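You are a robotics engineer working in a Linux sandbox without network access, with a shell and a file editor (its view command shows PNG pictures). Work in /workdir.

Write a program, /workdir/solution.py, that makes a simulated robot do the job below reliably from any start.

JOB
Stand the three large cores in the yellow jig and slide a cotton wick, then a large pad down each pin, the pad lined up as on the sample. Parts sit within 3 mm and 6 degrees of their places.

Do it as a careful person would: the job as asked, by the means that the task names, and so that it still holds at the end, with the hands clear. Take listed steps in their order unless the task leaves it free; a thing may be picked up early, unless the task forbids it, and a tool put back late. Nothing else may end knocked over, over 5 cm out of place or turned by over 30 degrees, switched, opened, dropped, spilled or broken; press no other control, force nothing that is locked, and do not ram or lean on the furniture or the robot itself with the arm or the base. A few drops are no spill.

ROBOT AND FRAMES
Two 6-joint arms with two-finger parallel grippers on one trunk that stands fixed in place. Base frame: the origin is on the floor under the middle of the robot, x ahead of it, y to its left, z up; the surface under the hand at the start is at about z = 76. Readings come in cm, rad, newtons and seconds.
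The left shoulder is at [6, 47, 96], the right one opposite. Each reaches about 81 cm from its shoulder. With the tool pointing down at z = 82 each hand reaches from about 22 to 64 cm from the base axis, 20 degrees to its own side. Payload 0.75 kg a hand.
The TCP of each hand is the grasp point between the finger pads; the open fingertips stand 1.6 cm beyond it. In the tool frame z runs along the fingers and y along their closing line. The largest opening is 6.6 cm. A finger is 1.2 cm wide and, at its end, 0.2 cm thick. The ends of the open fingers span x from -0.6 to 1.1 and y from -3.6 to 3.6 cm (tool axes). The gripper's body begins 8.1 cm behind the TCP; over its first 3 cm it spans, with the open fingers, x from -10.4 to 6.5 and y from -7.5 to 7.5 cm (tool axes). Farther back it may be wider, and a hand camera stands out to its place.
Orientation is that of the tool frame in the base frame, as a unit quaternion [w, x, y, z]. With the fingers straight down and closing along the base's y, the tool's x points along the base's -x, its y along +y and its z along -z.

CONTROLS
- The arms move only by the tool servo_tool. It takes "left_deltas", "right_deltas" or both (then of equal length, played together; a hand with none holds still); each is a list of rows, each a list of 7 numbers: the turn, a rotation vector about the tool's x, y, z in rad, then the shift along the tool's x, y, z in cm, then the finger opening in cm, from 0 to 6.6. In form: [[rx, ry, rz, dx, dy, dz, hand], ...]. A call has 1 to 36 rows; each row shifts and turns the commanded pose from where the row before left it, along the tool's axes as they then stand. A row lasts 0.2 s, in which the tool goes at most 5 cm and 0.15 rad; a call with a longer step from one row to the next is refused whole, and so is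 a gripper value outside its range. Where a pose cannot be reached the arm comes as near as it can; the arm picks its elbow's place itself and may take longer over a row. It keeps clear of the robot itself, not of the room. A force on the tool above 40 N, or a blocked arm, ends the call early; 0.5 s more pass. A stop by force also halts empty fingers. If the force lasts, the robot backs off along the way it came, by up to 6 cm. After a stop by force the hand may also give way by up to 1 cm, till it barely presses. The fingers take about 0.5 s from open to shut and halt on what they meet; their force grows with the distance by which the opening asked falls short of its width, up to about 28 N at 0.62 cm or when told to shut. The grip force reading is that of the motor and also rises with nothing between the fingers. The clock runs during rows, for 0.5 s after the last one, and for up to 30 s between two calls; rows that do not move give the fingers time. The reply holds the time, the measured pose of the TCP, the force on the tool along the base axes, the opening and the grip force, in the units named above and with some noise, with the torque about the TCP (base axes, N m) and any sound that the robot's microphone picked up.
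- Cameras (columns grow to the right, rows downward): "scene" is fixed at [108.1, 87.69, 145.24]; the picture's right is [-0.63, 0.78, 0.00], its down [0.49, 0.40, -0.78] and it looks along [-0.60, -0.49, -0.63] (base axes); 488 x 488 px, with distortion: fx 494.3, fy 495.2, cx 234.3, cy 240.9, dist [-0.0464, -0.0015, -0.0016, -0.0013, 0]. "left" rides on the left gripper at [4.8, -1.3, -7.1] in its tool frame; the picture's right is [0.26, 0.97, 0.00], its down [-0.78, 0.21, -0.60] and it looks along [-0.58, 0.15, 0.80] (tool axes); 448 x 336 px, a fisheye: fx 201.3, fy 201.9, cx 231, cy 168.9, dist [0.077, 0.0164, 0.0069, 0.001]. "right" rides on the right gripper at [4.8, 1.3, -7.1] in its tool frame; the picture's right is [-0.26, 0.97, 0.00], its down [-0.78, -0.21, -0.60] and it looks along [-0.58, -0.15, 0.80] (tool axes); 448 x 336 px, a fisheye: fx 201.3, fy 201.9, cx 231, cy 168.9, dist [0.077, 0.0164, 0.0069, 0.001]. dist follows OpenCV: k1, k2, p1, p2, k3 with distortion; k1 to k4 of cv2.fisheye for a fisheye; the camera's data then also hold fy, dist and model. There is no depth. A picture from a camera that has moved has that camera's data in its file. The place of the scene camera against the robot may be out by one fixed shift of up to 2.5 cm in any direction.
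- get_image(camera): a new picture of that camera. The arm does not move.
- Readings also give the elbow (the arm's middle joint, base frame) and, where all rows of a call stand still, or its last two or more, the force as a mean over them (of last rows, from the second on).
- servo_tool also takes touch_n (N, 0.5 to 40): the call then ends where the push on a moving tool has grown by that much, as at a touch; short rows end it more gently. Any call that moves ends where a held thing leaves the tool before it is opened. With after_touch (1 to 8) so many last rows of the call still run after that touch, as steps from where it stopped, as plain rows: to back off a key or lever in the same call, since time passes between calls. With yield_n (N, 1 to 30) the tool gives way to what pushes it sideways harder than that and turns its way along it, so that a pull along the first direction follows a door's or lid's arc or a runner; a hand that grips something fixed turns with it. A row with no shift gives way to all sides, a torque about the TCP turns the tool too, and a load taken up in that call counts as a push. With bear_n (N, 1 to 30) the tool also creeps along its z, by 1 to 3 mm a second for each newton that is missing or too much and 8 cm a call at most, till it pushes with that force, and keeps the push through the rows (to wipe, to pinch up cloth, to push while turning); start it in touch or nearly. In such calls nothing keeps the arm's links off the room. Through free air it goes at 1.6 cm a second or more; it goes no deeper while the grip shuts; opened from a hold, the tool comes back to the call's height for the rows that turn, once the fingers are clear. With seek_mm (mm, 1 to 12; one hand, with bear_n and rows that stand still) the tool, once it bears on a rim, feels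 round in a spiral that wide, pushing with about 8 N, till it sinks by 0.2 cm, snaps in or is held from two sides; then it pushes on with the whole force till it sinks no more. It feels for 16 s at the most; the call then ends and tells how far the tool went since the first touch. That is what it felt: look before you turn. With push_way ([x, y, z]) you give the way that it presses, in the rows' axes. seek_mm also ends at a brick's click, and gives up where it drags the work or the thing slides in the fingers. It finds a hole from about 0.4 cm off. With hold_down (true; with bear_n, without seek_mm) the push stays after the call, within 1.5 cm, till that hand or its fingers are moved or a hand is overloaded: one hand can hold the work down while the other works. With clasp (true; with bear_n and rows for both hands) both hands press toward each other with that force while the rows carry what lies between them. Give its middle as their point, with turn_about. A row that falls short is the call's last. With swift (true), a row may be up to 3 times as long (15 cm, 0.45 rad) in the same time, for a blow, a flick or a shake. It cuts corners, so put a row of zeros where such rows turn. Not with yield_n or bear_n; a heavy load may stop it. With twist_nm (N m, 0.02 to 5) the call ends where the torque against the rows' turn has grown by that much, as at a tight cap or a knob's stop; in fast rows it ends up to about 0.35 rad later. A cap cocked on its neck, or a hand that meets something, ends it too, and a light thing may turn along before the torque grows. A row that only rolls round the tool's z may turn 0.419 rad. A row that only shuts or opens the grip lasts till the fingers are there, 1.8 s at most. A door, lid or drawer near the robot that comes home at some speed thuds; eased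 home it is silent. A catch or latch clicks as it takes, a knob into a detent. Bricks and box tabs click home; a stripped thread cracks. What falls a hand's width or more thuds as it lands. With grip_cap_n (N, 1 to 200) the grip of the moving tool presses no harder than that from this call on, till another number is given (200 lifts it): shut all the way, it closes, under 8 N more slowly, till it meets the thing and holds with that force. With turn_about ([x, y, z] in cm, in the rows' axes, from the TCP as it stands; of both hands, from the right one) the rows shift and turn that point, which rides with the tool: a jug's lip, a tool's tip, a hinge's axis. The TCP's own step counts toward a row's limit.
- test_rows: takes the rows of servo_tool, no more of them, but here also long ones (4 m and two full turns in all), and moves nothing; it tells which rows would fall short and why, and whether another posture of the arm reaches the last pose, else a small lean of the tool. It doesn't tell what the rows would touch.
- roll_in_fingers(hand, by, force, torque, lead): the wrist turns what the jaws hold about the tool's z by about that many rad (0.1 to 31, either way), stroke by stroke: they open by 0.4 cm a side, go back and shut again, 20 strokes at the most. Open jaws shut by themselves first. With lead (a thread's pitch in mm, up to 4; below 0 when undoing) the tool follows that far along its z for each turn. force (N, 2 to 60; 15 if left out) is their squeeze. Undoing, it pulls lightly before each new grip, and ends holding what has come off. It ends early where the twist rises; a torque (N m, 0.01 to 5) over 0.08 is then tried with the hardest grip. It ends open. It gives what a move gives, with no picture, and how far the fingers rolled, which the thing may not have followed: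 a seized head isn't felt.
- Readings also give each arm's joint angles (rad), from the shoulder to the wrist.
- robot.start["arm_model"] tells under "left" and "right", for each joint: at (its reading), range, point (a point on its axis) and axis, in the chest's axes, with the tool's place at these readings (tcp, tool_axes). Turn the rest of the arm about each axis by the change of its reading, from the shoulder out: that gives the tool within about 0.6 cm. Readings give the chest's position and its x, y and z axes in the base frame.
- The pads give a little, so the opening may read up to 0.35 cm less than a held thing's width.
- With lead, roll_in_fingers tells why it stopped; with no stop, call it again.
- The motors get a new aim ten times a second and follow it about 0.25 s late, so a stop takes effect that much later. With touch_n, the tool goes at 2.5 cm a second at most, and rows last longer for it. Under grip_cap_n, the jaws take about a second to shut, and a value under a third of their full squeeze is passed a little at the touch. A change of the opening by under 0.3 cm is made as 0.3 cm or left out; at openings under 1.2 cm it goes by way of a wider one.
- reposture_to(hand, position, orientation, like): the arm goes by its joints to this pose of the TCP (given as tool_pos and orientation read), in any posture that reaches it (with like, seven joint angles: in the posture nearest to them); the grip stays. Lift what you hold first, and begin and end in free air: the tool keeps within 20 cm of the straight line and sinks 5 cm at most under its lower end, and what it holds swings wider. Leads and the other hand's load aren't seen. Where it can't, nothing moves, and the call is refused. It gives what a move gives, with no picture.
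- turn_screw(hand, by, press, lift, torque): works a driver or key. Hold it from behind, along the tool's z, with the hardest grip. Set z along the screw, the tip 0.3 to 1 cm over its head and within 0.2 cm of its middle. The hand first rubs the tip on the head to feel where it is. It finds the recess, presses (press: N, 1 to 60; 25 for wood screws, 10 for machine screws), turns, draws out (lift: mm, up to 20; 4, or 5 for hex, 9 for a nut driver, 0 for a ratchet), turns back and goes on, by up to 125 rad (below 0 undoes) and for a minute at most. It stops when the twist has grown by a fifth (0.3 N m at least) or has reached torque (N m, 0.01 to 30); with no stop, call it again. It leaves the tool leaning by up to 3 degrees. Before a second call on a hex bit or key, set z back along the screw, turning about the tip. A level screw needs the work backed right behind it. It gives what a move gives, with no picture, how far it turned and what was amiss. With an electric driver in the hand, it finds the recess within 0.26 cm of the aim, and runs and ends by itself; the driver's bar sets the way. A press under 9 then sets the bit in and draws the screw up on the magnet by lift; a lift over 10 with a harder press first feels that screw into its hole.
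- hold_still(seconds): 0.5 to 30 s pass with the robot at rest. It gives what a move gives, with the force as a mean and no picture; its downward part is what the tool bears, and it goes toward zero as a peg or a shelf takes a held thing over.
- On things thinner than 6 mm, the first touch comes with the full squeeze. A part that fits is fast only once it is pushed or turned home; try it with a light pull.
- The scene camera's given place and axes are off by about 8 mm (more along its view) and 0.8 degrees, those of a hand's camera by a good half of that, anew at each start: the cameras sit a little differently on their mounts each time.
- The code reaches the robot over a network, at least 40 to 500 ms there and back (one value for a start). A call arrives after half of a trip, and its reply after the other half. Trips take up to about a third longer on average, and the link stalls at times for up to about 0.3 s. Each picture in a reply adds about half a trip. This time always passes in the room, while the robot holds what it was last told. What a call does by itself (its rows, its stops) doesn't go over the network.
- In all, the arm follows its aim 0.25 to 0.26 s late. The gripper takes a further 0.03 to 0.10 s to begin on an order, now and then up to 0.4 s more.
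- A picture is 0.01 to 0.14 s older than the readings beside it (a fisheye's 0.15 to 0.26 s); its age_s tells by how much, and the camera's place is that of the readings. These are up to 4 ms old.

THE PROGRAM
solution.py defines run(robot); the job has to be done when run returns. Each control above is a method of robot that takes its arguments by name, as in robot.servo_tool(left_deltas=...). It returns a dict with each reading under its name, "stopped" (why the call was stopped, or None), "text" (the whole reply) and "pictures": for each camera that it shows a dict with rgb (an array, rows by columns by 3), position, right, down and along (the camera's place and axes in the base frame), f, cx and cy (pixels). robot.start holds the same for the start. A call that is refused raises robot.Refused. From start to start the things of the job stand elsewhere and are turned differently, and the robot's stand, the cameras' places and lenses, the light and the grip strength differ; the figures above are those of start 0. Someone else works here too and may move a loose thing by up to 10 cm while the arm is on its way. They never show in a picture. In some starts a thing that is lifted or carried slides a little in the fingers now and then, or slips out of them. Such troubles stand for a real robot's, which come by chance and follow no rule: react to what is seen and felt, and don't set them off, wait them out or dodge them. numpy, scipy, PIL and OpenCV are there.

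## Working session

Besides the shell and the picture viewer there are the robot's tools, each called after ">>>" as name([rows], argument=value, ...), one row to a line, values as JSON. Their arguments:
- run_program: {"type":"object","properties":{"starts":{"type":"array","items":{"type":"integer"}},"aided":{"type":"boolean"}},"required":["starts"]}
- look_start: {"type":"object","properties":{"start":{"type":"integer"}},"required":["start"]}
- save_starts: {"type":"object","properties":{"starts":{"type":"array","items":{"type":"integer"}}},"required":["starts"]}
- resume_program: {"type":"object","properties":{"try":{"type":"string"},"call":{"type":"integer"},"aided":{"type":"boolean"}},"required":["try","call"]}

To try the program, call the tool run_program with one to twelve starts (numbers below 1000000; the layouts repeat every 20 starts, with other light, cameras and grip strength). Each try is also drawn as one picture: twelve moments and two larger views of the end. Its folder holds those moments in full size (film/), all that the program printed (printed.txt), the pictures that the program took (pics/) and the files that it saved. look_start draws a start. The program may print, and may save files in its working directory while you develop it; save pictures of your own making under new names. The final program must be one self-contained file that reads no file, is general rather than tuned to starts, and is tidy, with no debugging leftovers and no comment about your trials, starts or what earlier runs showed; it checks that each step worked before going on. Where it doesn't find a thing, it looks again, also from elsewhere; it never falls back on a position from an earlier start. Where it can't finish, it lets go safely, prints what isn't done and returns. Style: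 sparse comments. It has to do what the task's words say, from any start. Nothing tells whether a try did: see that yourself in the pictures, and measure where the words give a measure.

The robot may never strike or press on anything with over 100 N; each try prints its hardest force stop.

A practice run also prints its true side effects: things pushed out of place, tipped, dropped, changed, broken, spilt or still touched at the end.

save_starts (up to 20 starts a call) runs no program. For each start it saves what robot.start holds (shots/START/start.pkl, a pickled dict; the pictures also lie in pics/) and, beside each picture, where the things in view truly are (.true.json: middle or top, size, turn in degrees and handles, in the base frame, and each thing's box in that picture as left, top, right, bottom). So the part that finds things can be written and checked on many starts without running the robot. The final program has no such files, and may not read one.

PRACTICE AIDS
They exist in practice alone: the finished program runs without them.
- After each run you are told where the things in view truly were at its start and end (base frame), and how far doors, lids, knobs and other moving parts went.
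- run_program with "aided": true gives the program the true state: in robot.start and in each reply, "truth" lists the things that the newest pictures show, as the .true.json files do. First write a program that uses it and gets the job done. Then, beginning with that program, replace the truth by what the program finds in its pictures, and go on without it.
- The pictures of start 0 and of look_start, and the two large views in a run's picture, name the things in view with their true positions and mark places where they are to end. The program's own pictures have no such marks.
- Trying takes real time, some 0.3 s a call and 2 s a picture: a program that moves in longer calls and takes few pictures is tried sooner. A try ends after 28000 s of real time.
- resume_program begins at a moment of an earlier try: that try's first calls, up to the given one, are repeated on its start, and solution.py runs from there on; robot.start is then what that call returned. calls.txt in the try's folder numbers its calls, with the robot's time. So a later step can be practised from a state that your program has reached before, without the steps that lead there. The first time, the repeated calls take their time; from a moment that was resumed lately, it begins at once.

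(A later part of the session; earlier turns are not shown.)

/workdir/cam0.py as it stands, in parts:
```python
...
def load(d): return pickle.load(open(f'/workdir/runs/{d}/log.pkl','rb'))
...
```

```bash
cd /workdir && cat src/e_bench.py
```

```text
# ---------------------------------------------------------------- moving about

PARKED = np.array([0.15, -0.3, 1.9, 0, 1.45, 0])
Move = collections.namedtuple("Move", "hand part grip hold goal stopover")


def weakest(a, b):
    return np.minimum(a, b) + 0.1 * (a + b)


def likest(part, goal):
    """Of the like ways for a part to sit at a goal, the one nearest to how it is turned now."""
    ways = goal @ part.kind.same
    return ways[(ways[:, :3, :3] * part.T[:3, :3]).sum((1, 2)).argmax()]


def pick_path(T):
    return np.stack([T, T @ pose(-3 * Z), T @ pose(-7 * Z), pose(3.5 * Z) @ T], -3)


def place_path(T, height):
    return np.stack([T, pose(height / 2 * Z) @ T, pose((height + 1) * Z) @ T, T @ pose(-4 * Z)], -3)


class Bench:
    """The two hands, the parts, and the ways between them."""

    def __init__(self, robot):
        self.hands = [Hand(robot, "left"), Hand(robot, "right")]
        self.parts, self.held, self.in_hand = [], None, None
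        self.setbacks, self.random, self.searching = 0, np.random.default_rng(0), False

    def part_boxes(self, *without):
        return [b for part in self.parts if part not in (*without, self.held) for b in part.boxes()]

    def obstacles(self, hand, *without):
        unseen = [box((0, 0, -47), (200, 200, 50))] if self.searching else []
        return FIXTURES + CLUTTER + unseen + [hand.platform()] + self.part_boxes(*without)

    def body(self, hand):
        spheres = gripper_spheres(hand.side, hand.width if self.held else max(hand.opening, hand.width))
        if self.held is None:
            return spheres
        load = self.held.kind.spheres.copy()
        load[:, :3] = apply(self.in_hand, load[:, :3])
        return np.vstack([spheres, load])

    @staticmethod
    def is_parked(hand):
        return np.abs(hand.q - PARKED).max() < 0.15

    def route(self, hand, q):
        """Postures that lead to another, drawn back or raised as far as is needed; None if there are none."""
        spheres, boxes = self.body(hand), self.obstacles(hand)
        ends = gaps(hand.tool_at(np.array([hand.q, q])), spheres, boxes).min(-1)
        back = hand.straight(hand.tool @ pose(-5 * Z))
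        lifts = sorted(itertools.product((0, 0.06, 0.14, 0.27, 0.45), repeat=2), key=sum)
        starts = [hand.q] if back is None else [hand.q, back[-1]]
        for room, folded, start, lift in itertools.product((2, 0.6), (False, True), starts, lifts):
            knots = [hand.q, start, *(p - up * SHOULDER for p, up in zip((start, q), lift)), q]
            if folded:
                knots.insert(3, np.r_[(start[0] + q[0]) / 2, -0.1, 1.4, 0, 1.2, (start[5] + q[5]) / 2])
            path = hand.tool_at(np.vstack([np.linspace(a, b, int(np.abs(b - a).max() / 0.04) + 2)
                                           for a, b in zip(knots, knots[1:])]))
            away = norm(path[:, None, :3, 3] - path[[0, -1], :3, 3], axis=-1)
            needed = np.minimum((ends - 0.3 + 0.1 * room * away).min(1), room)
            if all(np.all(gaps(path[k::4], spheres, boxes).min(-1) > needed[k::4]) for k in (2, 0, 1, 3)):
                return knots[1:]
        return None

    def travel(self, hand, q):
        """Takes a hand to a posture, with the other one out of the way."""
        for other in self.hands:
            if other is not hand and q is not PARKED and not self.is_parked(other):
                self.travel(other, PARKED)
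        knots = self.route(hand, q) if leeway(q) > -0.1 else None
        if knots is None:
            raise Trouble(f"there is no free way for the {hand.name} arm")
        hand.sweep(*knots)

    def viewpoint(self, hand, target, span, steep=(55, 70, 85), headings=range(0, 360, 20), near=None):
        """The handiest posture that shows a point beside the fingers from so far off, or None."""
        heading, slope, roll = grid(headings, steep, range(0, 360, 20)).T * DEG
        tools = (pose(target) @ turn(Z, heading) @ turn(Y, np.pi / 2 + slope) @ turn(Z, roll)
                 @ pose(-span * Z) @ turn(X, -0.38) @ inv(hand.mount))
        q = hand.joints(tools)
        room = leeway(q)
        cost = norm((q - (hand.q if near is None else near)) * (2, 2, 2, 1, 1, 0.6), axis=1)
        order = [i for i in np.argsort(cost - 3 * np.minimum(room, 0.3)) if room[i] > 0.03]
        spheres, boxes = self.body(hand), self.obstacles(hand)
        return next((q[i] for i in order if gaps(tools[i], spheres, boxes).min() > 2.5), None)

    def look(self, hand, target, span, **how):
        q = self.viewpoint(hand, target, span, **how)
        if q is None or self.route(hand, q) is None:
            return None
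        self.travel(hand, q)
        return hand.picture()

    def find_jig(self, hand):
        """Looks about until the jig shows, and sets a hand's base by it; gives that picture."""
        for x, y in ((0, 0), (-6, -10), (-6, 10), (6, 0), (6, 14), (6, -14), (-12, 0)):
            view = self.look(hand, (x, y, 0), 30, steep=(65, 80))
            jig = view and spot_jig(view)
            if jig is not None:
                trial = copy.copy(hand)
                trial.base, trial.sightings = inv(jig) @ hand.base, []
                if trial.calibrate(view):
                    hand.base = trial.base
                    return view
        raise Trouble("the jig was not found")

    def get_bearings(self, hand):
        """Calibrates a hand against the jig; gives the pictures that this took."""
        views, s = [self.find_jig(hand)], -hand.side
        tour = [((-5, 0, 0), 22, 50, 0, 3.5, 0), ((0, 0, 0), 19, 45, -60, 5, 0),
                ((-9, 14 * s, 0), 28, 80, -20, WIDE, 0), ((-2, 22 * s, 0), 28, 85, -60, WIDE, -2.6),
                ((-6, 4 * s, 0), 22, 85, 0, WIDE, -2.6)]
        for target, span, slope, heading, hand.opening, roll in tour:
            view = self.look(hand, target, span, steep=(slope - 8, slope), near=np.r_[hand.q[:5], roll],
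                             headings=s * heading + np.array([-20, 0, 20]))
            views += [view] if view else []
            if len(views) == 4 and view and hand.find_fingers(views).support < 0.5:
                raise Trouble(f"the {hand.name} camera does not show the fingers")
        for view in views:
            hand.mask_fingers(view)
            hand.calibrate(view)
        log('  sightings', len(hand.sightings))  #D
        if len(hand.sightings) < 3:
            raise Trouble(f"the {hand.name} camera does not show the jig well enough")
        for view in views:
            hand.mask_fingers(view)
        return views

    # ------------------------------------------------------------ choosing grips

    def ease(self, hand, paths, opening, boxes=None):
        """How comfortably a hand can go through each of these short paths; -inf where it cannot."""
        q = hand.joints(paths)
        room = leeway(q).min(-1)
        able = (room > 0) & (np.abs(q - q[..., :1, :]).max((-1, -2)) < 1)
        ease = np.where(able, np.minimum(room / 0.35, 1), -np.inf)
        if boxes is not None and able.any():
            spheres = gripper_spheres(hand.side, opening)
            gap = gaps(paths[able], spheres, boxes).min(1)
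            tips = spheres[:, 2] > -2
            spare = np.minimum(gap[:, tips].min(1) / 0.3, gap[:, ~tips].min(1) / 1.2)
            ease[able] = np.where(spare > 0, ease[able] * np.minimum(0.2 + spare, 1), -np.inf)
        return ease

    def vary(self, ease):
        """After setbacks in a row, chance has a say, so that what failed is not just tried again."""
        return ease * self.random.uniform(1 - np.clip(0.25 * (self.setbacks - 1), 0, 0.7), 1, ease.shape)

    def pick_ease(self, hand, part, tools, grip, exact=True):
        boxes = self.obstacles(hand, part) if exact else None
        return self.vary(self.ease(hand, pick_path(tools), grip.opening, boxes))

    def place_ease(self, hand, part, tools, opening, height, exact=True):
        return self.ease(hand, place_path(tools, height), opening, self.obstacles(hand, part) if exact else None)

    def plan(self, parts, goals):
        """The best next move, if any: straight to a goal, or to a stopover on the table for a new grip."""
        kind = parts[0].kind
        grip = kind.grips[0]
        holds = kind.same[:, None] @ grip.holds
        takes = np.array([[self.pick_ease(hand, part, part.T @ holds, grip) for part in parts]
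                          for hand in self.hands])[:, :, None]
        puts = np.array([[self.place_ease(hand, parts[0], goal @ holds, grip.opening, kind.stroke).max(0)
                          for goal in goals] for hand in self.hands]) * grip.merit
        direct = weakest(takes, puts[:, None, :, None])
        h, p, g, side, k = np.unravel_index(direct.argmax(), direct.shape)
        best = (direct.max(), Move(self.hands[h], parts[p], grip, holds[side, k], g, None))
        if best[0] < 0.5:
            g = puts.max((0, 2)).argmax()
            for part in sorted(parts, key=lambda part: norm(part.T[:3, 3] - goals[g][:3, 3])):
                ease, move = self.plan_stopover(part, self.ways_to_take(part), puts[:, g])
                if 0.6 * ease > best[0]:
                    best = (0.6 * ease, move)
                if ease > 0.5:
                    break
        return best[1] if best[0] > 0 else None

    def plan_adjustment(self, part, goal, number):
        """The handiest way to take hold of a part that is in its pocket or on its pin already."""
        grip = part.kind.grips[-1]
        holds = (part.kind.same[:, None] @ grip.holds).reshape(-1, 4, 4)
        ease = np.array([self.pick_ease(hand, part, part.T @ holds, grip)
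                         * (0.2 + self.pick_ease(hand, part, likest(part, goal) @ holds, grip).clip(0))
                         for hand in self.hands])
        h, k = np.unravel_index((ease * np.tile(grip.merit, len(part.kind.same))).argmax(), ease.shape)
        if ease[h, k] < 0:
            raise Trouble(f"a {part.kind.name} cannot be taken hold of to put it right")
        return Move(self.hands[h], part, grip, holds[k], number, None)

    def ways_to_take(self, part):
        """For each hand and grip, some of the holds that can be had, and their ease."""
        ways = []
        for hand, grip in itertools.product(self.hands, part.kind.grips):
            holds = part.kind.same[:, None] @ grip.holds
            ease = (self.pick_ease(hand, part, part.T @ holds, grip) * grip.merit).ravel()
            able = np.flatnonzero(ease > 0)
            able = able[::len(able) // 12 + 1]
            if len(able):
                ways.append((hand, grip, holds.reshape(-1, 4, 4)[able], ease[able]))
        return ways

    def free_places(self, part):
        """Poses on the bare table for a part, resting the way it does now if that is steady."""
        kind = part.kind
        rests = (kind.rests[:2, None] @ kind.same).reshape(-1, 4, 4)
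        rests = rests[np.unique(rests[:, 2, :3].round(2) + 0, axis=0, return_index=True)[1]]
        likeness = rests[:, 2, :3] @ part.T[2, :3]
        rests = rests[[likeness.argmax()] if likeness.max() > 0.7 else slice(None)]
        x, y, yaw = grid(np.arange(-16, 4, 3), np.arange(-27, 36, 3), np.arange(0, 360, 20) * DEG).T
        places = ((pose(np.column_stack([x, y, 0 * x])) @ turn(Z, yaw))[:, None] @ rests).reshape(-1, 4, 4)
        spheres = kind.spheres[::3]
        room = gaps(places, spheres, FIXTURES[1:] + CLUTTER + self.part_boxes(part)).min(1)
        edge = (apply(places, spheres[:, :3])[..., :2] - (-19, -31)).min((1, 2))
        return places[(room > 2) & (edge > 0)]

    def plan_stopover(self, part, ways, puts):
        """The best place to lay a part down, so that a hand can take it in a hold that puts allows."""
        main, places = part.kind.grips[0], self.free_places(part)
        if not ways or not len(places):
            return -np.inf, None
        moves = [(hand, part, grip, hold) for hand, grip, holds, _ in ways for hold in holds]

        def rate(places, exact):
            there = np.hstack([self.place_ease(hand, part, places[:, None] @ holds, grip.opening, 2, exact)
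                               .clip(None, ease) for hand, grip, holds, ease in ways])
            again = places[:, None, None] @ part.kind.same[:, None]
            onward = [np.minimum(self.pick_ease(hand, part, again @ main.holds[put > 0], main, exact), put[put > 0])
                      .max((1, 2), initial=-np.inf) for hand, put in zip(self.hands, puts)]
            carry = norm(places[:, :3, 3] - part.T[:3, 3], axis=1)
            return weakest(there.max(1), np.max(onward, 0)) - 0.003 * carry, there.argmax(1)

        places = places[::len(places) * len(part.kind.same) // 20000 + 1]
        rough = np.hstack([rate(some, False)[0] for some in np.array_split(places, len(places) // 50 + 1)])
        order = [i for i in np.argsort(-rough) if rough[i] > 0]
        best = (-np.inf, None)
        for first in range(0, min(len(order), 300), 10):
            some = places[order[first:first + 10]]
            ease, way = rate(some, True)
            k = ease.argmax()
            if ease[k] > best[0]:
                best = (ease[k], Move(*moves[way[k]], None, some[k]))
            if best[0] > 0.8 * rough[order[first]]:
                break
        return best
```

```bash
cd /workdir && sed -n 1,290p src/f_job.py
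```

```text
# ---------------------------------------------------------------- the job

SCREENS = [FIXTURES[1], box(SAMPLE + 5 * Z, (1.2, 2.2, 3.5))]
SEATS = [pose((0, y, CORE.seat)) @ turn(Z, 90 * DEG) for y in POCKETS]
ON_PEGS = pose(PEGS + 1.8 * Z)
PINCH = pose((0.3, 0, 1))
ROLL = spread(0, 0, 0, 0, 0, 0.1)  # An oval part may roll as the fingers shut on it.
SEATED = spread(0.12, 0.12, 0.25, 0.03, 0.03, 0.12)
NARROW = 5.2  # The widest opening that has room between two stacks.
MAX_STEPS, MAX_SETBACKS = 50, 8


def misfit(T, goal):
    """How far a part is from its goal: sideways and upward in cm, in tilt and turn in degrees."""
    d = inv(goal) @ T
    swing = np.arctan2(d[1, 0], d[0, 0]) / DEG
    return norm(d[:2, 3]), (T - goal)[2, 3], np.arccos(min(abs(d[2, 2]), 1)) / DEG, abs((swing + 90) % 180 - 90)


def is_home(kind, T, goal, slack=1.0):
    return np.all(np.less(misfit(T, goal), slack * np.array([0.35, 0.3, 6, kind.swing])))


def is_entered(kind, T, goal):
    """Whether a part is in its pocket or on its pin, home or not."""
    return np.all(np.less(misfit(T, goal), (0.7, kind.stroke, 20, 91)))


def home(index, kind):
    return SEATS[index] if kind is CORE else SEATS[index] @ pose(kind.seat * Z)


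def perches(kind, goal):
    """Where a part may have come to rest: at its goal, turned about its pin, or on top of the wick."""
    if kind is not PAD:
        return [goal]
    return [pose(up * Z) @ goal @ turn(Z, yaw * DEG) for up in (0, 2.9) for yaw in (0, 30, -30, 60, -60, 90)]


class Job(Bench):
    def __init__(self, robot):
        super().__init__(robot)
        self.stacks = [[] for _ in POCKETS]
        self.move, self.gripped, self.glimpses, self.lost_at = None, None, [], RACK

    def waiting(self, kind):
        """The stacks that need a part of this kind next."""
        return [index for index, stack in enumerate(self.stacks) if len(stack) == ORDER.index(kind)]

    def loose(self, kind):
        return [part for part in self.parts if part.kind is kind and not part.placed]

    def missing(self, kind):
        return len(POCKETS) - sum(part.kind is kind for part in self.parts)

    # ------------------------------------------------------------ seeing

    def screened(self, view, part=None):
        """A view without what the other parts and the fixtures hide."""
        boxes = self.part_boxes(part) + (SCREENS if part else SCREENS[1:])
        return view.behind(boxes + view.screens)

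    def locate(self, part, views, T, covariance, method=search):
        fit = method([(self.screened(view, part), part.kind.outline) for view in views], T, covariance)
        log('  locate', part.kind.name, [v.n for v in views], 'sup %.2f n %d' % (fit.support, fit.count), 'moved', delta(T, fit.T), 'true', against(part.kind, fit.T, views[-1]))  #D
        note(what='fit', kind=part.kind.name, views=[v.n for v in views], Ts=[v.T for v in views], T=fit.T, prior=T, screens=[self.screened(v, part).screens for v in views])  #D
        return fit

    def look_closely(self, hand, point):
        """Pictures of a point from two sides."""
        hand.opening = WIDE
        views = [self.look(hand, point, 14, steep=(30, 45), headings=side * np.arange(15, 90, 15)) for side in (-1, 1)]
        return [view for view in views if view]

    def look_down(self, hand, point):
        """A picture from well above a point, which shows how a pad is turned, by either hand."""
        for hand in sorted(self.hands, key=lambda other: other is not hand):
            hand.opening = WIDE
            view = self.look(hand, point, 15, steep=(58, 70))
            if view:
                return [view]
        return []

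    def shows_at(self, hand, part, views, places, covariance, least=0.57):
        """Whether a part is at one of these places; looks again from elsewhere if need be."""
        for again in (False, True):
            views = self.look_closely(hand, places[0][:3, 3]) if again else views
            fits = []
            for place in places if views else []:
                fits.append(self.locate(part, views, place, covariance))
                if fits[-1].support > 0.75:
                    break
            best = max(fits, key=lambda fit: fit.support, default=None)
            if best and best.support > (least if again else least + 0.11):
                part.T = best.T
                return True
        return False

    def confirm(self, hand, part, views, places, covariance):
        if not self.shows_at(hand, part, views, places, covariance):
            self.lose(part, "is not where it was put")

    def survey(self, views):
        """Checks the parts on the table against these pictures and adds those that are missing."""
        for part in self.loose(CORE) + self.loose(PAD):
            near = best_views(views, part.T[:3, 3])
            if near and part.T[2, 3] < 3:
                fit = self.locate(part, near, part.T, on_table(part.T, 0.3, 0.1), Fit)
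                part.T = fit.T
                if fit.count > 25 and fit.support < 0.6:
                    self.parts.remove(part)
        for peg in ON_PEGS:
            wick, near = Part(WICK, peg), best_views(views, peg[:3, 3])
            if near and self.missing(WICK) and np.all(distance(peg[None, :3, 3], self.part_boxes()) > 0.5):
                if self.locate(wick, near, peg, on_table(peg, 0.1, 0.01), Fit).support > 0.5:
                    self.parts.append(wick)
        screens = [b for part in self.parts if part.placed for b in part.boxes()] + SCREENS
        for kind in (CORE, PAD, WICK):
            if self.missing(kind):
                taken = FIXTURES[1:] + self.part_boxes() + (CLUTTER if kind is WICK else [])
                found = find_parts(kind, [view.behind(screens) for view in views], taken, self.missing(kind))
                log(kind.name, [(round(m, 2), T[:2, 3].round(1), against(kind, T, views[0])) for m, T in found])  #D
                self.parts += [Part(kind, T) for _, T in found]

    def check_others(self, view, part):
        """Notices in passing when a part that lay nearby has gone."""
        for other in self.loose(CORE) + self.loose(PAD):
            if other is not part and norm((other.T - view.T)[:3, 3]) < 28:
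                fit = self.locate(other, [view], other.T, on_table(other.T, 0.3, 0.1), Fit)
                if fit.count > 40 and fit.support < 0.35:
                    self.lose(other, "has been moved")

    def check_label(self, core, view, doubt, support):
        """Makes sure of which side a core shows: its label tells best how it is turned."""
        if unit((inv(core.T) @ view.T)[:3, 3])[1] < -0.5:
            fit = self.locate(core, [view], core.T @ FLIP_Z[1], doubt)
            if fit.support > support - 0.08:
                core.T = fit.T
                raise Trouble("a core lies the other way up")

    def search_stacks(self, within):
        """Looks whether a part that was lost is in a pocket or on a pin after all."""
        for kind in ORDER:
            for index in self.waiting(kind):
                part = Part(kind, home(index, kind))
                if (self.move and self.missing(kind) and norm(part.T[:2, 3] - self.lost_at[:2]) < within
                        and not any(is_entered(kind, other.T, part.T) for other in self.loose(kind))):
                    hand = self.move.hand
                    views = self.look_down(hand, part.T[:3, 3]) if kind is PAD else []
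                    if self.shows_at(hand, part, views, perches(kind, part.T), 2 * SEATED, 0.66):
                        self.parts.append(part)

    def hunt(self):
        """Looks for missing parts where one was lost, then all over the table, then more closely."""
        rounds = [(4, 19, self.lost_at[:2] + grid((-4, 4), (-5, 5))), (0, 27, grid((-11, 8), (-22, -5, 12, 28))),
                  (np.inf, 16, grid((-15, -5, 7), range(-26, 35, 12)))]
        for within, span, spots in rounds[::-1] if self.setbacks > 3 else rounds:
            self.search_stacks(within)
            self.searching = any(self.missing(kind) for kind in ORDER)
            if not self.searching:
                return
            views = []
            for hand in sorted(self.hands, key=Bench.is_parked):
                hand.opening = WIDE
                views += [self.look(hand, (x, y, 0), span, steep=(60, 75, 88))
                          for x, y in spots if (y < 0) == (hand.side > 0)]
            self.searching = False
            if any(views):
                self.survey([view for view in views if view])

    def glimpse(self, hand, view):
        """A picture in the tool's frame, and the held part's outline as the fingers squeeze it."""
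        kind = self.held.kind
        ratio = min(hand.width / self.move.grip.width, 1) if kind is PAD else 1
        return view.at(hand.mount), squashed(kind.outline, self.in_hand[1, :3], ratio)

    def find_in_hand(self, glimpse):
        """Where the held part has slid to, and the doubt allowed for that; it seldom tips as well."""
        doubts = [free_in(PINCH, self.in_hand, 0.45, 0.04, 0.45, 0.02, tip, 0.02) + ROLL for tip in (0.025, 0.12)]
        slid, tipped = (search([glimpse], self.in_hand, doubt) for doubt in doubts)
        return (tipped, doubts[1]) if tipped.support > slid.support + 0.1 else (slid, doubts[0])

    def still_holds(self, hand):
        """Goes by the grip; as foam may leave no trace in its force, a pad is looked for as well."""
        if hand.is_holding() or self.held.kind is not PAD:
            return hand.is_holding()
        fit = self.find_in_hand(self.glimpse(hand, hand.picture()))[0]
        log('  still holds', hand.pinch, 'sup %.2f' % fit.support)  #D
        return fit.support > 0.6

    def track(self, hand):
        """Takes a picture, and follows how the held part sits in the fingers, where it may slide."""
        if not self.still_holds(hand):
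            raise Trouble(f"the {self.held.kind.name} has left the fingers")
        view = hand.picture()
        glimpse = self.glimpse(hand, view)
        T, doubt = self.gripped
        if self.glimpses:
            fit = Fit([glimpse], self.in_hand, free_in(PINCH, T, [0.04] * 3, [0.02] * 3), (2, 2))
        else:
            fit = search([glimpse], T, doubt)
        log('  track', view.n, 'sup %.2f n %d' % (fit.support, fit.count), hand.width, hand.pinch)  #D
        if fit.support < 0.72:
            slid, loose = self.find_in_hand(glimpse)
            log('    slid', 'sup %.2f n %d' % (slid.support, slid.count), delta(self.in_hand, slid.T))  #D
            if slid.support > max(0.62, fit.support + 0.2):
                T, doubt = self.gripped = self.in_hand, loose
                fit, self.in_hand, self.glimpses = slid, slid.T, []
        if fit.support > 0.5:
            self.glimpses = self.glimpses[-2:] + [glimpse]
            self.in_hand = Fit(self.glimpses, T, doubt, (2, 2), start=fit.T).T
        log('    in hand', self.in_hand[:3, 3].round(2), delta(T, self.in_hand), against(self.held.kind, hand.tool @ self.in_hand, view))  #D
        note(what='fit', kind=self.held.kind.name, views=[view.n], Ts=[view.T], T=hand.tool @ self.in_hand, prior=T, screens=[[]], ratio=hand.width / self.move.grip.width)  #D
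        return view.behind(Part(self.held.kind, hand.tool @ self.in_hand).boxes(0.1))

    # ------------------------------------------------------------ taking and laying down

    def lose(self, part, why):
        self.parts.remove(part)
        self.lost_at = part.T[:3, 3]
        raise Trouble(f"a {part.kind.name} {why}")

    def approach(self, hand, part, grip, hold):
        """Brings the open fingers round a part, looking at it on the way."""
        start, views = part.T, []
        doubt = on_table(start, *((0.25, 0.1) if part.kind is WICK else (0.5, 0.12)))
        if any(is_entered(part.kind, start, home(index, part.kind)) for index in self.waiting(part.kind)):
            doubt = 2 * SEATED
        hand.opening = grip.opening
        self.travel(hand, hand.joints(start @ hold @ pose(-7 * Z)))
        for back in (3, 0):
            views.append(hand.picture())
            fit = self.locate(part, views, start, doubt)
            if fit.support < 0.58 and not back:
                views = views[-1:]
                fit = self.locate(part, views, start, doubt)
            if fit.support < 0.55:
                self.lose(part, "is not where it was")
            part.T = fit.T
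            if back and part.kind is CORE:
                self.check_label(part, views[0], doubt, fit.support)
            if back and not self.setbacks:
                self.check_others(views[0], part)
            if misfit(part.T, start)[0] > 0.6 and self.pick_ease(hand, part, (part.T @ hold)[None], grip) < 0:
                raise Trouble(f"a {part.kind.name} has to be taken another way")
            hand.glide(part.T @ hold @ pose(-back * Z), 0.6 + 0.2 * back)
        hand.settle(part.T @ hold, 0.12)
        part.T = self.locate(part, views + [hand.picture()], part.T, doubt / 4, Fit).T

    def clasp(self, hand, part, grip, squeeze):
        """Shuts the fingers on a part; the foam pad is only squeezed by a share of its width."""
        T = inv(hand.tool) @ part.T
        width = grip.width * (1 - squeeze) if part.kind is PAD else grip.width
        for force in part.kind.forces:
            hand.grip(width if part.kind is PAD else 0, grip_cap_n=force)
        log('  grip', hand.width, hand.pinch, hand.force)  #D
        if not max(width - 0.45, 0.75 * width) < hand.width < grip.width + 0.3:
            raise Trouble(f"the fingers did not shut squarely on a {part.kind.name}")
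        self.held, self.in_hand, self.glimpses = part, pose(-T[1, 3] * Y) @ T, []
        self.gripped = self.in_hand, free_in(PINCH, self.in_hand, 0.07, 0.03, 0.07, 0.015, 0.025, 0.015) + ROLL

    def tool_for(self, T, height=0.0):
        return pose(height * Z) @ T @ inv(self.in_hand)

    def release(self, hand, opening):
        """Lets go and draws back; gives a picture from there."""
        self.held = None
        hand.grip(opening)
        hand.withdraw(-4 * hand.tool[:3, 2])
        return hand.picture()

    def over_table(self, hand, places):
        """The tool poses that rest the held part at these places, or just above if the fingers need that."""
        tools, spheres = places @ inv(self.in_hand), gripper_spheres(hand.side, self.move.grip.opening)
        lowest = (apply(tools, spheres[:, :3])[..., 2] - spheres[:, 3]).min(-1)
        return pose(np.multiply.outer(np.clip(-lowest, 0, 0.8), Z)) @ tools

    def lay_down(self, hand, place):
        self.travel(hand, hand.joints(pose(2.5 * Z) @ self.over_table(hand, place)))
        self.track(hand)
        tool = self.over_table(hand, place)
        hand.towards(pose(0.7 * Z) @ tool)
        with contextlib.suppress(Trouble):
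            hand.towards(pose(-0.1 * Z) @ tool, 0.3, learn=False)
        if (hand.tool - tool)[2, 3] > 1:
            raise Trouble(f"the {self.held.kind.name} cannot be brought down to the table")
        part, self.held.T = self.held, place
        self.confirm(hand, part, [self.release(hand, self.move.grip.opening)], [place], on_table(place, 0.4, 0.12))
```

```bash
cd /workdir && sed -n 291,560p src/f_job.py
```

```text
    def put_aside(self, hand):
        """Lays the held part down at a handy free place."""
        places = self.free_places(self.held)
        places = places[::len(places) // 1000 + 1]
        tools = self.over_table(hand, places)
        ease = self.vary(self.place_ease(hand, self.held, tools, self.move.grip.opening, 2))
        for k in np.argsort(0.01 * norm((tools - hand.tool)[:, :3, 3], axis=1) - ease)[:12]:
            if ease[k] > 0 and self.route(hand, hand.joints(pose(2.5 * Z) @ tools[k])):
                return self.lay_down(hand, places[k])
        raise Trouble(f"there is no place to lay the {self.held.kind.name} down")

    # ------------------------------------------------------------ fitting

    def facing(self, hand, goal):
        """Of the like ways for the held part to sit at a goal, the one that suits the arm best."""
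        kind = self.held.kind
        # A pad that has rolled in the fingers may go on askew, and be turned afterwards.
        for askew in (0, 8, -8, 16, -16) if kind is PAD else (0,):
            ways = goal @ turn(Z, askew * DEG) @ kind.same
            ease = self.place_ease(hand, self.held, ways @ inv(self.in_hand), self.move.grip.width + 0.3, kind.stroke)
            if ease.max() > 0:
                return ways[ease.argmax()]
        raise Trouble(f"the {kind.name} cannot be fitted as it is held")

    def vantage(self, hand, view, over, side, outline, T):
        """A tool pose to one side of another, from where the hand and its load hide little of a thing."""
        across = over[:3, 1]
        ahead, aside = grid((0, 2.5, 4, -3), (0, 1, 2, 3)).T
        tools = pose(np.outer(ahead, np.cross(Z, across)) * np.sign(np.cross(Z, across) @ over[:3, 2])
                     + np.outer(side * aside, across)) @ over
        q = hand.joints(tools)
        able = (leeway(q) > 0.03) & (np.abs(q - q[0]).max(1) < 0.7)
        able &= gaps(tools, self.body(hand), self.obstacles(hand)).min(1) > 0.7
        merit = 0.12 * aside - 0.04 * np.abs(ahead)
        for k, tool in enumerate(tools):
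            there = view.at(tool @ hand.mount).behind(Part(self.held.kind, tool @ self.in_hand).boxes(0.1))
            merit[k] += there.sees(apply(T, outline((inv(T) @ there.T)[:3, 3])[:, :3])).mean()
        log('  vantage', ahead[np.where(able, merit, -1).argmax()], aside[np.where(able, merit, -1).argmax()], np.where(able, merit, -1).max().round(2))  #D
        return tools[np.where(able, merit, -1).argmax()]

    def sight(self, hand, view, goal, core):
        """Looks at a pocket or a pin from both sides, and gives the goal as this hand sees it."""
        kind, views = self.held.kind, []
        thing = (core_outline, core.T) if core else (station_outline, np.eye(4))
        for side in (-1, 1):
            tool = self.vantage(hand, view, self.tool_for(goal, kind.stroke + 1.2), side, *thing)
            self.travel(hand, hand.joints(tool))
            views.append(self.track(hand))
        if core is None:
            fit = Fit([(self.screened(view), station_outline) for view in views], np.eye(4),
                      free_in(goal, np.eye(4), [0.15] * 3, [0.006] * 3), (4, 3, 2, 2))
            log('  station', 'sup %.2f n %d' % (fit.support, fit.count), delta(goal, fit.T @ goal))  #D
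            return fit.T @ goal
        fit = self.locate(core, views, core.T, spread([0.15] * 3, [0.015] * 3))
        return fit.T @ inv(core.T) @ goal if fit.support > 0.5 else goal

    def height_over(self, hand, goal):
        return (hand.tool @ self.in_hand - goal)[2, 3]

    def enter(self, hand, goal, core):
        """Gets the held part into its pocket or over its pin; gives the goal as last seen."""
        view = self.track(hand)
        kind, gap = self.held.kind, 0.4
        nominal = self.facing(hand, goal)
        foot = pose(-kind.foot * np.sign(nominal[2, 2]) * Z)
        for shift in (0, 0, 0.12, -0.12, 0.2, -0.2):
            goal = self.sight(hand, view, nominal, core)
            # The line of sight is the least certain direction, so later tries feel along it.
            aim = pose(shift * unit((goal - hand.tool @ hand.mount)[:3, 3] * (1, 1, 0))) @ goal
            hand.glide(self.tool_for(goal, kind.stroke + gap + 0.3), 0.7)
            for _ in range(2):
                before = self.in_hand
                over = pose(-gap * hand.sinking()[1]) @ self.tool_for(aim, kind.stroke)
                hand.settle(over, 0.07 if kind is WICK else 0.1, self.in_hand @ foot, tries=8)
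                self.track(hand)
                if norm((before @ foot - self.in_hand @ foot)[:3, 3]) < 0.08:
                    break
            log('  over', delta(goal @ foot, hand.tool @ self.in_hand @ foot) - np.r_[kind.stroke * Z, 0, 0, 0])  #D
            hand.dip(self.tool_for(aim, kind.stroke - 1.1), gap + 0.2)
            if kind is PAD:
                self.track(hand)
            log('  dipped', delta(goal @ foot, hand.tool @ self.in_hand @ foot) - np.r_[kind.stroke * Z, 0, 0, 0], hand.force)  #D
            beside = misfit(hand.tool @ self.in_hand @ foot, goal)[0]
            if self.height_over(hand, goal) < kind.stroke - 0.55 and beside < 0.6:
                return goal
            hand.glide(pose(1.5 * Z) @ hand.tool, 0.5, learn=False)
        raise Trouble(f"the {kind.name} does not go in")

    def slide_home(self, hand, goal):
        """Lowers the held part to its seat in stages, easing it where it catches."""
        heights = [h for h in (2.4, 1.2) if h < self.height_over(hand, goal) - 0.4] + [-0.15]
        nudges = [0.15 * X, -0.15 * X, 0.15 * Y, -0.15 * Y]
        while heights:
            with contextlib.suppress(Trouble):
                hand.glide(self.tool_for(goal, heights[0]), 0.35, learn=False)
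            log('  down', heights[0], delta(goal, hand.tool @ self.in_hand), hand.force, hand.width, hand.pinch)  #D
            if self.height_over(hand, goal) < heights[0] + 0.55:
                heights.pop(0)
            elif not nudges:
                return
            else:
                with contextlib.suppress(Trouble):
                    hand.glide(pose(nudges.pop()) @ self.tool_for(goal, heights[0] + 0.3), 0.3, learn=False)

    def fit(self, hand, part, index):
        """Carries the held part to a stack and slides it down."""
        core = None if part.kind is CORE else self.stacks[index][0]
        goal = self.enter(hand, home(index, part.kind), core)
        if part.kind is PAD:
            # A squeezed pad's bore is too narrow for the wick. Eased, it may slide down by itself.
            hand.settle(self.tool_for(goal, 3.4), 0.15, self.in_hand, tries=3)
            for squeeze in (0.75, 0.4):
                hand.grip(self.move.grip.width - squeeze)
            log('  eased', hand.width, hand.pinch)  #D
            if hand.pinch < FIRM / 2:
                return
        self.slide_home(hand, goal)

    def adjust(self, hand, part, index):
        """Turns and presses home a part that is in its pocket or on its pin already."""
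        goal = likest(part, home(index, part.kind))
        if misfit(part.T, goal)[0] < 0.3:
            goal[:2, 3] = part.T[:2, 3]
        height = self.height_over(hand, goal)
        with contextlib.suppress(Trouble):
            hand.towards(self.tool_for(goal, height + 0.1), 0.35, learn=False)
            hand.settle(self.tool_for(goal, height + 0.1), 0.07, self.in_hand, tries=4)
        log('  turned', delta(goal, hand.tool @ self.in_hand), hand.force, hand.width, hand.pinch)  #D
        if height > 0.2:
            self.slide_home(hand, goal)

    def finish(self, hand, part, index):
        """Lets go of a fitted part and looks how it sits; tells whether it is home."""
        goal = home(index, part.kind)
        if part.kind is CORE and (hand.tool @ self.in_hand)[:3, 0] @ goal[:3, 0] < 0:
            goal = goal @ FLIP_Z[1]
        part.T = goal
        views = [self.release(hand, min(self.move.grip.opening, NARROW))]
        if part.kind is PAD and unit((views[0].T - goal)[:3, 3])[2] < 0.8:
            views = self.look_down(hand, goal[:3, 3])
        self.confirm(hand, part, views, perches(part.kind, goal), SEATED)
        log('  misfit', np.round(misfit(part.T, goal), 2))  #D
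        if not is_home(part.kind, part.T, goal, slack=min(1 + 0.15 * self.setbacks, 1.5)):
            return False
        self.stacks[index].append(part)
        part.T, part.placed, self.setbacks = goal, True, 0
        return True

    def move_one(self, kind):
        """Fits one more part of a kind, puts one right, or lays one down where it can be taken better."""
        indices, parts = self.waiting(kind), self.loose(kind)
        goals = [home(index, kind) for index in indices]
        amiss = [(part, goal, k) for part in parts for k, goal in enumerate(goals)
                 if is_entered(kind, part.T, goal)]
        move = self.plan_adjustment(*amiss[0]) if amiss else self.plan(parts, goals)
        if move is None:
            self.lose(parts[0], "lies where no way was found to take it")
        hand, part, grip, hold, k, stopover = self.move = move
        log('MOVE', kind.name, hand.name, part.T[:2, 3].round(1), grip.width, describe(hold), goals[k][1, 3].round(1) if stopover is None else stopover[:2, 3].round(0), 'ADJUST' * bool(amiss))  #D
        self.approach(hand, part, grip, hold)
        self.clasp(hand, part, grip, squeeze=0.14 if amiss else 0.25)
        if amiss:
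            self.adjust(hand, part, indices[k])
        else:
            hand.glide(pose(3.5 * Z) @ hand.tool, 0.5)
            if stopover is not None:
                return self.lay_down(hand, stopover)
            self.fit(hand, part, indices[k])
        if not self.finish(hand, part, indices[k]) and amiss:
            raise Trouble(f"a {kind.name} does not sit right yet")

    # ------------------------------------------------------------ the course of the work

    def free_hand(self):
        """Lays down what is still held after a step has gone wrong, and draws the hand back."""
        hand, part, grip = self.move.hand, self.held, self.move.grip
        if part is not None and self.still_holds(hand):
            hand.withdraw(np.clip(12.5 - (hand.tool @ self.in_hand)[2, 3], 1, 6) * Z)
            self.put_aside(hand)
        elif hand.opening < grip.width + 0.5 or part is not None:
            if part is not None:
                self.parts.remove(part)
                self.lost_at = hand.tool[:3, 3]
            self.held = None
            hand.grip(grip.opening)
            hand.withdraw(-4 * hand.tool[:3, 2])

    def inspect(self):
        """Looks over the finished stacks; a pad that is amiss is taken off the list of those done."""
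        for index, stack in enumerate(self.stacks):
            hand, pad, goal = self.move.hand, stack.pop(), home(index, PAD)
            pad.placed = False
            self.confirm(hand, pad, self.look_down(hand, goal[:3, 3]), perches(PAD, goal), SEATED)
            log('  INSPECT', np.round(misfit(pad.T, goal), 2))  #D
            if not is_home(PAD, pad.T, goal, slack=1.6):
                raise Trouble("a pad has shifted on its pin")
            stack.append(pad)
            pad.placed = True

    def begin(self):
        left, right = self.hands
        views = self.get_bearings(left)
        right.base = left.base
        self.survey(views + self.get_bearings(right))

    def work(self):
        """Goes on until every stack is seen to be right; tells whether it got there."""
        self.begin()
        for _ in range(MAX_STEPS):
            try:
                if self.move:
                    self.free_hand()
                self.hunt()
                checkpoint(self)  #D
                if all(len(stack) == len(ORDER) for stack in self.stacks):
                    self.inspect()
                    return True
                kind = next(kind for kind in ORDER if self.waiting(kind))
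                if not self.loose(kind):
                    raise Trouble(f"a {kind.name} cannot be found")
                self.move_one(kind)
            except Trouble as trouble:
                print(f"Setback: {trouble}.")
                log('TROUBLE', trouble)  #D
                self.setbacks += 1
                if self.setbacks > MAX_SETBACKS:
                    break
        return False

    def stand_down(self):
        """Lets go of whatever is held, as low as it can be brought, and parks both hands."""
        if self.held is not None:
            with contextlib.suppress(Trouble):
                self.free_hand()
        if self.held is not None:
            hand, self.held = self.move.hand, None
            aim = hand.drive.aim
            hand.send([pose(-hand.tool[2, 3] * Z) @ aim], touch_n=12)
            hand.grip(self.move.grip.opening)
        for hand in sorted(self.hands, key=Bench.is_parked):
            with contextlib.suppress(Trouble):
                if self.route(hand, PARKED) is None:
                    hand.withdraw(-6 * hand.tool[:3, 2])
                self.travel(hand, PARKED)


def run(robot):
    job, done = Job(robot), False
    try:
        done = job.work()
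    except (Trouble, np.linalg.LinAlgError) as trouble:
        print(f"Stopping: {trouble}.")
    job.stand_down()
    if done:
        print("Done: each of the three cores stands in the jig with its wick and its pad.")
        return
    print("The job is not finished.")
    for number, stack in enumerate(job.stacks, 1):
        if len(stack) < len(ORDER):
            print(f"Pocket {number} from the right lacks its " + ", ".join(k.name for k in ORDER[len(stack):]) + ".")
```

```bash
cd /workdir && ls runs | tail -30 && cat lines.sh && cat dbg.py && python3 -c "
import json,glob
f=sorted(glob.glob('shots/0/pics/*scene*.true.json')+glob.glob('shots/0/*scene*.true.json'))
print(f)
d=json.load(open(f[0]))
for t in (d if isinstance(d,list) else d.get('things',d)): print(t)
"
```

```text
018_start7
018_start9
019_start15
019_start9
020_start11
020_start12
020_start14
020_start19
021_start21
021_start23
021_start24
021_start28
021_start30
021_start34
021_start36
021_start38
022_start21
023_start21
024_start20
024_start22
024_start25
024_start26
024_start27
024_start29
024_start31
024_start32
024_start33
024_start35
024_start37
024_start39
#!/bin/bash
d=$(ls -d /workdir/runs/${1:-*}* | tail -1)
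sed 's/array//g; s/  */ /g; s/\[ /[/g; s/ \]/]/g; s/[(),]//g; s/\([^0-9]\)0\./\1./g; s/\. / /g' $d/lines.txt | cut -c1-170


import pickle, time, traceback
np.set_printoptions(precision=2, suppress=True, linewidth=170, legacy='1.25')
LOG, NOW, ORIGIN, CALLS, LINES = [], [0], [None], [0], []
_picture, _read = Hand.picture, Hand.read
def log(*a): LINES.append('%.0f ' % NOW[0] + ' '.join(str(x) for x in a))
def note(**k): LOG.append(dict(k='note', t=NOW[0], **k))
def delta(A, B):
    d = unstep(inv(A) @ B); return np.r_[(A[:3, :3] @ d[:3]).round(2), (A[:3, :3] @ d[3:] / DEG).round(1)]
def describe(hold): return '%d%s' % (round(np.degrees(np.arccos(-hold[2, 2]))), 't' if hold[2, 0] > 0 else 'd')
NAMES = {'core': 'large core', 'pad': 'large pad', 'wick': 'cotton wick'}
def against(kind, T, view):
    ts = [t for t in (getattr(view, 'truth', None) or []) if t['name'] == NAMES[kind.name]]
    if not ts or ORIGIN[0] is None: return None
    t = min(ts, key=lambda t: norm(np.array(t['centre']) - ORIGIN[0] - T[:3, 3]))
    return (np.array(t['centre']) - ORIGIN[0] - T[:3, 3]).round(2), t.get('tilt'), round(np.degrees(np.arccos(min(1, abs(T[2, 2]))))), round((t['yaw'] - np.degrees(np.arctan2(T[1, 0], T[0, 0])) + 90) % 180 - 90)
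class Spy:
    def __init__(self, robot): self.robot, self.start, self.Refused = robot, robot.start, robot.Refused
    def __getstate__(self): return {}
    def __getattr__(self, name):
        if name.startswith('__'): raise AttributeError(name)
        def call(**k):
            CALLS[0] += 1; self.last = getattr(self.robot, name)(**k); return self.last
        return call
def picture(self, *a, **k):
    view = _picture(self, *a, **k); r = self.robot.last
    view.truth = r.get('truth'); view.n = sum(e['k'] == 'pic' for e in LOG)
    LOG.append(dict(k='pic', n=view.n, hand=self.name, pic=r['pictures'][self.name], q=view.q, width=view.width, T=view.T, tool=self.tool,
                    x=self.x, base=self.base, mount=self.mount, truth=view.truth, t=NOW[0]))
    return view
def read(self, reply):
    _read(self, reply); NOW[0] = reply['time_s']; self.reply = {k: v for k, v in reply.items() if k != 'pictures'}
    if reply.get('stopped'): log('STOP', reply['stopped'])
    LOG.append(dict(k='read', hand=self.name, q=self.q, reply=self.reply, aim=self.drive.aim if hasattr(self, 'drive') else None))
Hand.picture, Hand.read = picture, read
STATES = {}
def checkpoint(job):
    if globals().get('STOP_AFTER', 99) <= len(STATES) or NOW[0] > globals().get("MAX_TIME", 2600) or sum('TROUBLE' in l for l in LINES) > globals().get('MAX_TROUBLES', 14): raise SystemError('enough')
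    STATES[CALLS[0]] = dict(hands=[dict({k: v for k, v in h.__dict__.items() if k not in ('robot', 'drive')}, drive=dict(h.drive.__dict__), sightings=list(h.sightings)) for h in job.hands],
                            parts=[(p.kind.name, p.T, p.placed, next((i for i, s in enumerate(job.stacks) if p in s), None)) for p in job.parts], origin=ORIGIN[0])
    log('CHECKPOINT', CALLS[0], 'cpu %.0f' % time.process_time())
def restore(job, state):
    kinds = {k.name: k for k in (CORE, WICK, PAD)}; job.parts = []; ORIGIN[0] = state['origin']
    for h, s in zip(job.hands, state['hands']):
        s = dict(s); h.drive.__dict__.update(s.pop('drive')); h.__dict__.update(s)
    for name, T, placed, i in state['parts']:
        p = Part(kinds[name], T); p.placed = placed; job.parts.append(p)
        if i is not None: job.stacks[i].append(p); job.stacks[i].sort(key=lambda p: ORDER.index(p.kind))
if 'RESUME' in globals():
    CALLS[0] = RESUME_CALL
    Job.begin = lambda self: restore(self, RESUME)
_run = run
def run(robot):
    w = [t['centre'] for t in robot.start.get('truth') or [] if t['name'] == 'cotton wick']
    if w and 'RESUME' not in globals(): ORIGIN[0] = np.array([w[0][0] + 10.5, next(y for y in (-12, -7, -2, 3, 8) if min(abs(w[0][1] + 4.5 - y - k * 3.6) for k in (-1, 0, 1)) < .12), 76])
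    try: _run(Spy(robot))
    except SystemError: print("cut")
    except Exception: print(traceback.format_exc()[-900:])
    pickle.dump(LOG, open('log.pkl', 'wb')); pickle.dump(STATES, open('states.pkl', 'wb')); open('lines.txt', 'w').write('\n'.join(LINES) + '\n')
['shots/0/pics/000_scene.true.json']
{'name': 'large core', 'centre': [41.8, 23.8, 77.3], 'size': [4.5, 2.5, 9.3], 'yaw': 79.0, 'tilt': 85, 'foot_top_z': [75.7, 78.9], 'box': [184, 211, 223, 230]}
{'name': 'cotton wick', 'centre': [43.0, -2.9, 77.8], 'size': [0.8, 0.8, 2.4], 'yaw': -90.0, 'tilt': 0, 'foot_top_z': [76.6, 79.0], 'box': [117, 177, 121, 187]}
{'name': 'large pad', 'centre': [36.9, -2.2, 77.2], 'size': [4.4, 2.5, 3.4], 'yaw': 14.0, 'tilt': 90, 'foot_top_z': [76.0, 78.5], 'box': [129, 168, 150, 183]}
{'name': 'large core', 'centre': [44.8, 16.7, 77.3], 'size': [4.5, 2.5, 9.3], 'yaw': 91.0, 'tilt': 85, 'foot_top_z': [75.7, 78.9], 'box': [154, 204, 190, 225]}
{'name': 'cotton wick', 'centre': [43.0, -6.5, 77.8], 'size': [0.8, 0.8, 2.4], 'yaw': -90.0, 'tilt': 0, 'foot_top_z': [76.6, 79.0], 'box': [107, 173, 113, 183]}
{'name': 'large pad', 'centre': [39.3, -18.3, 77.2], 'size': [4.4, 2.5, 3.4], 'yaw': -23.0, 'tilt': 90, 'foot_top_z': [76.0, 78.5], 'box': [83, 151, 102, 166]}
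{'name': 'large core', 'centre': [43.4, 8.5, 77.3], 'size': [4.5, 2.5, 9.3], 'yaw': 95.0, 'tilt': 85, 'foot_top_z': [75.7, 78.9], 'box': [139, 189, 168, 207]}
{'name': 'cotton wick', 'centre': [43.0, -10.1, 77.8], 'size': [0.8, 0.8, 2.4], 'yaw': -90.0, 'tilt': 0, 'foot_top_z': [76.6, 79.0], 'box': [99, 168, 103, 177]}
{'name': 'large pad', 'centre': [34.9, 6.8, 77.2], 'size': [4.4, 2.5, 3.4], 'yaw': 95.0, 'tilt': 90, 'foot_top_z': [76.0, 78.5], 'box': [159, 176, 180, 192]}
{'name': 'batch card', 'centre': [66.0, 2.0, 76.1], 'size': [12.7, 7.6, 0.2], 'yaw': -86.0, 'tilt': 0, 'foot_top_z': [75.9, 76.3], 'box': [23, 222, 88, 260]}
```

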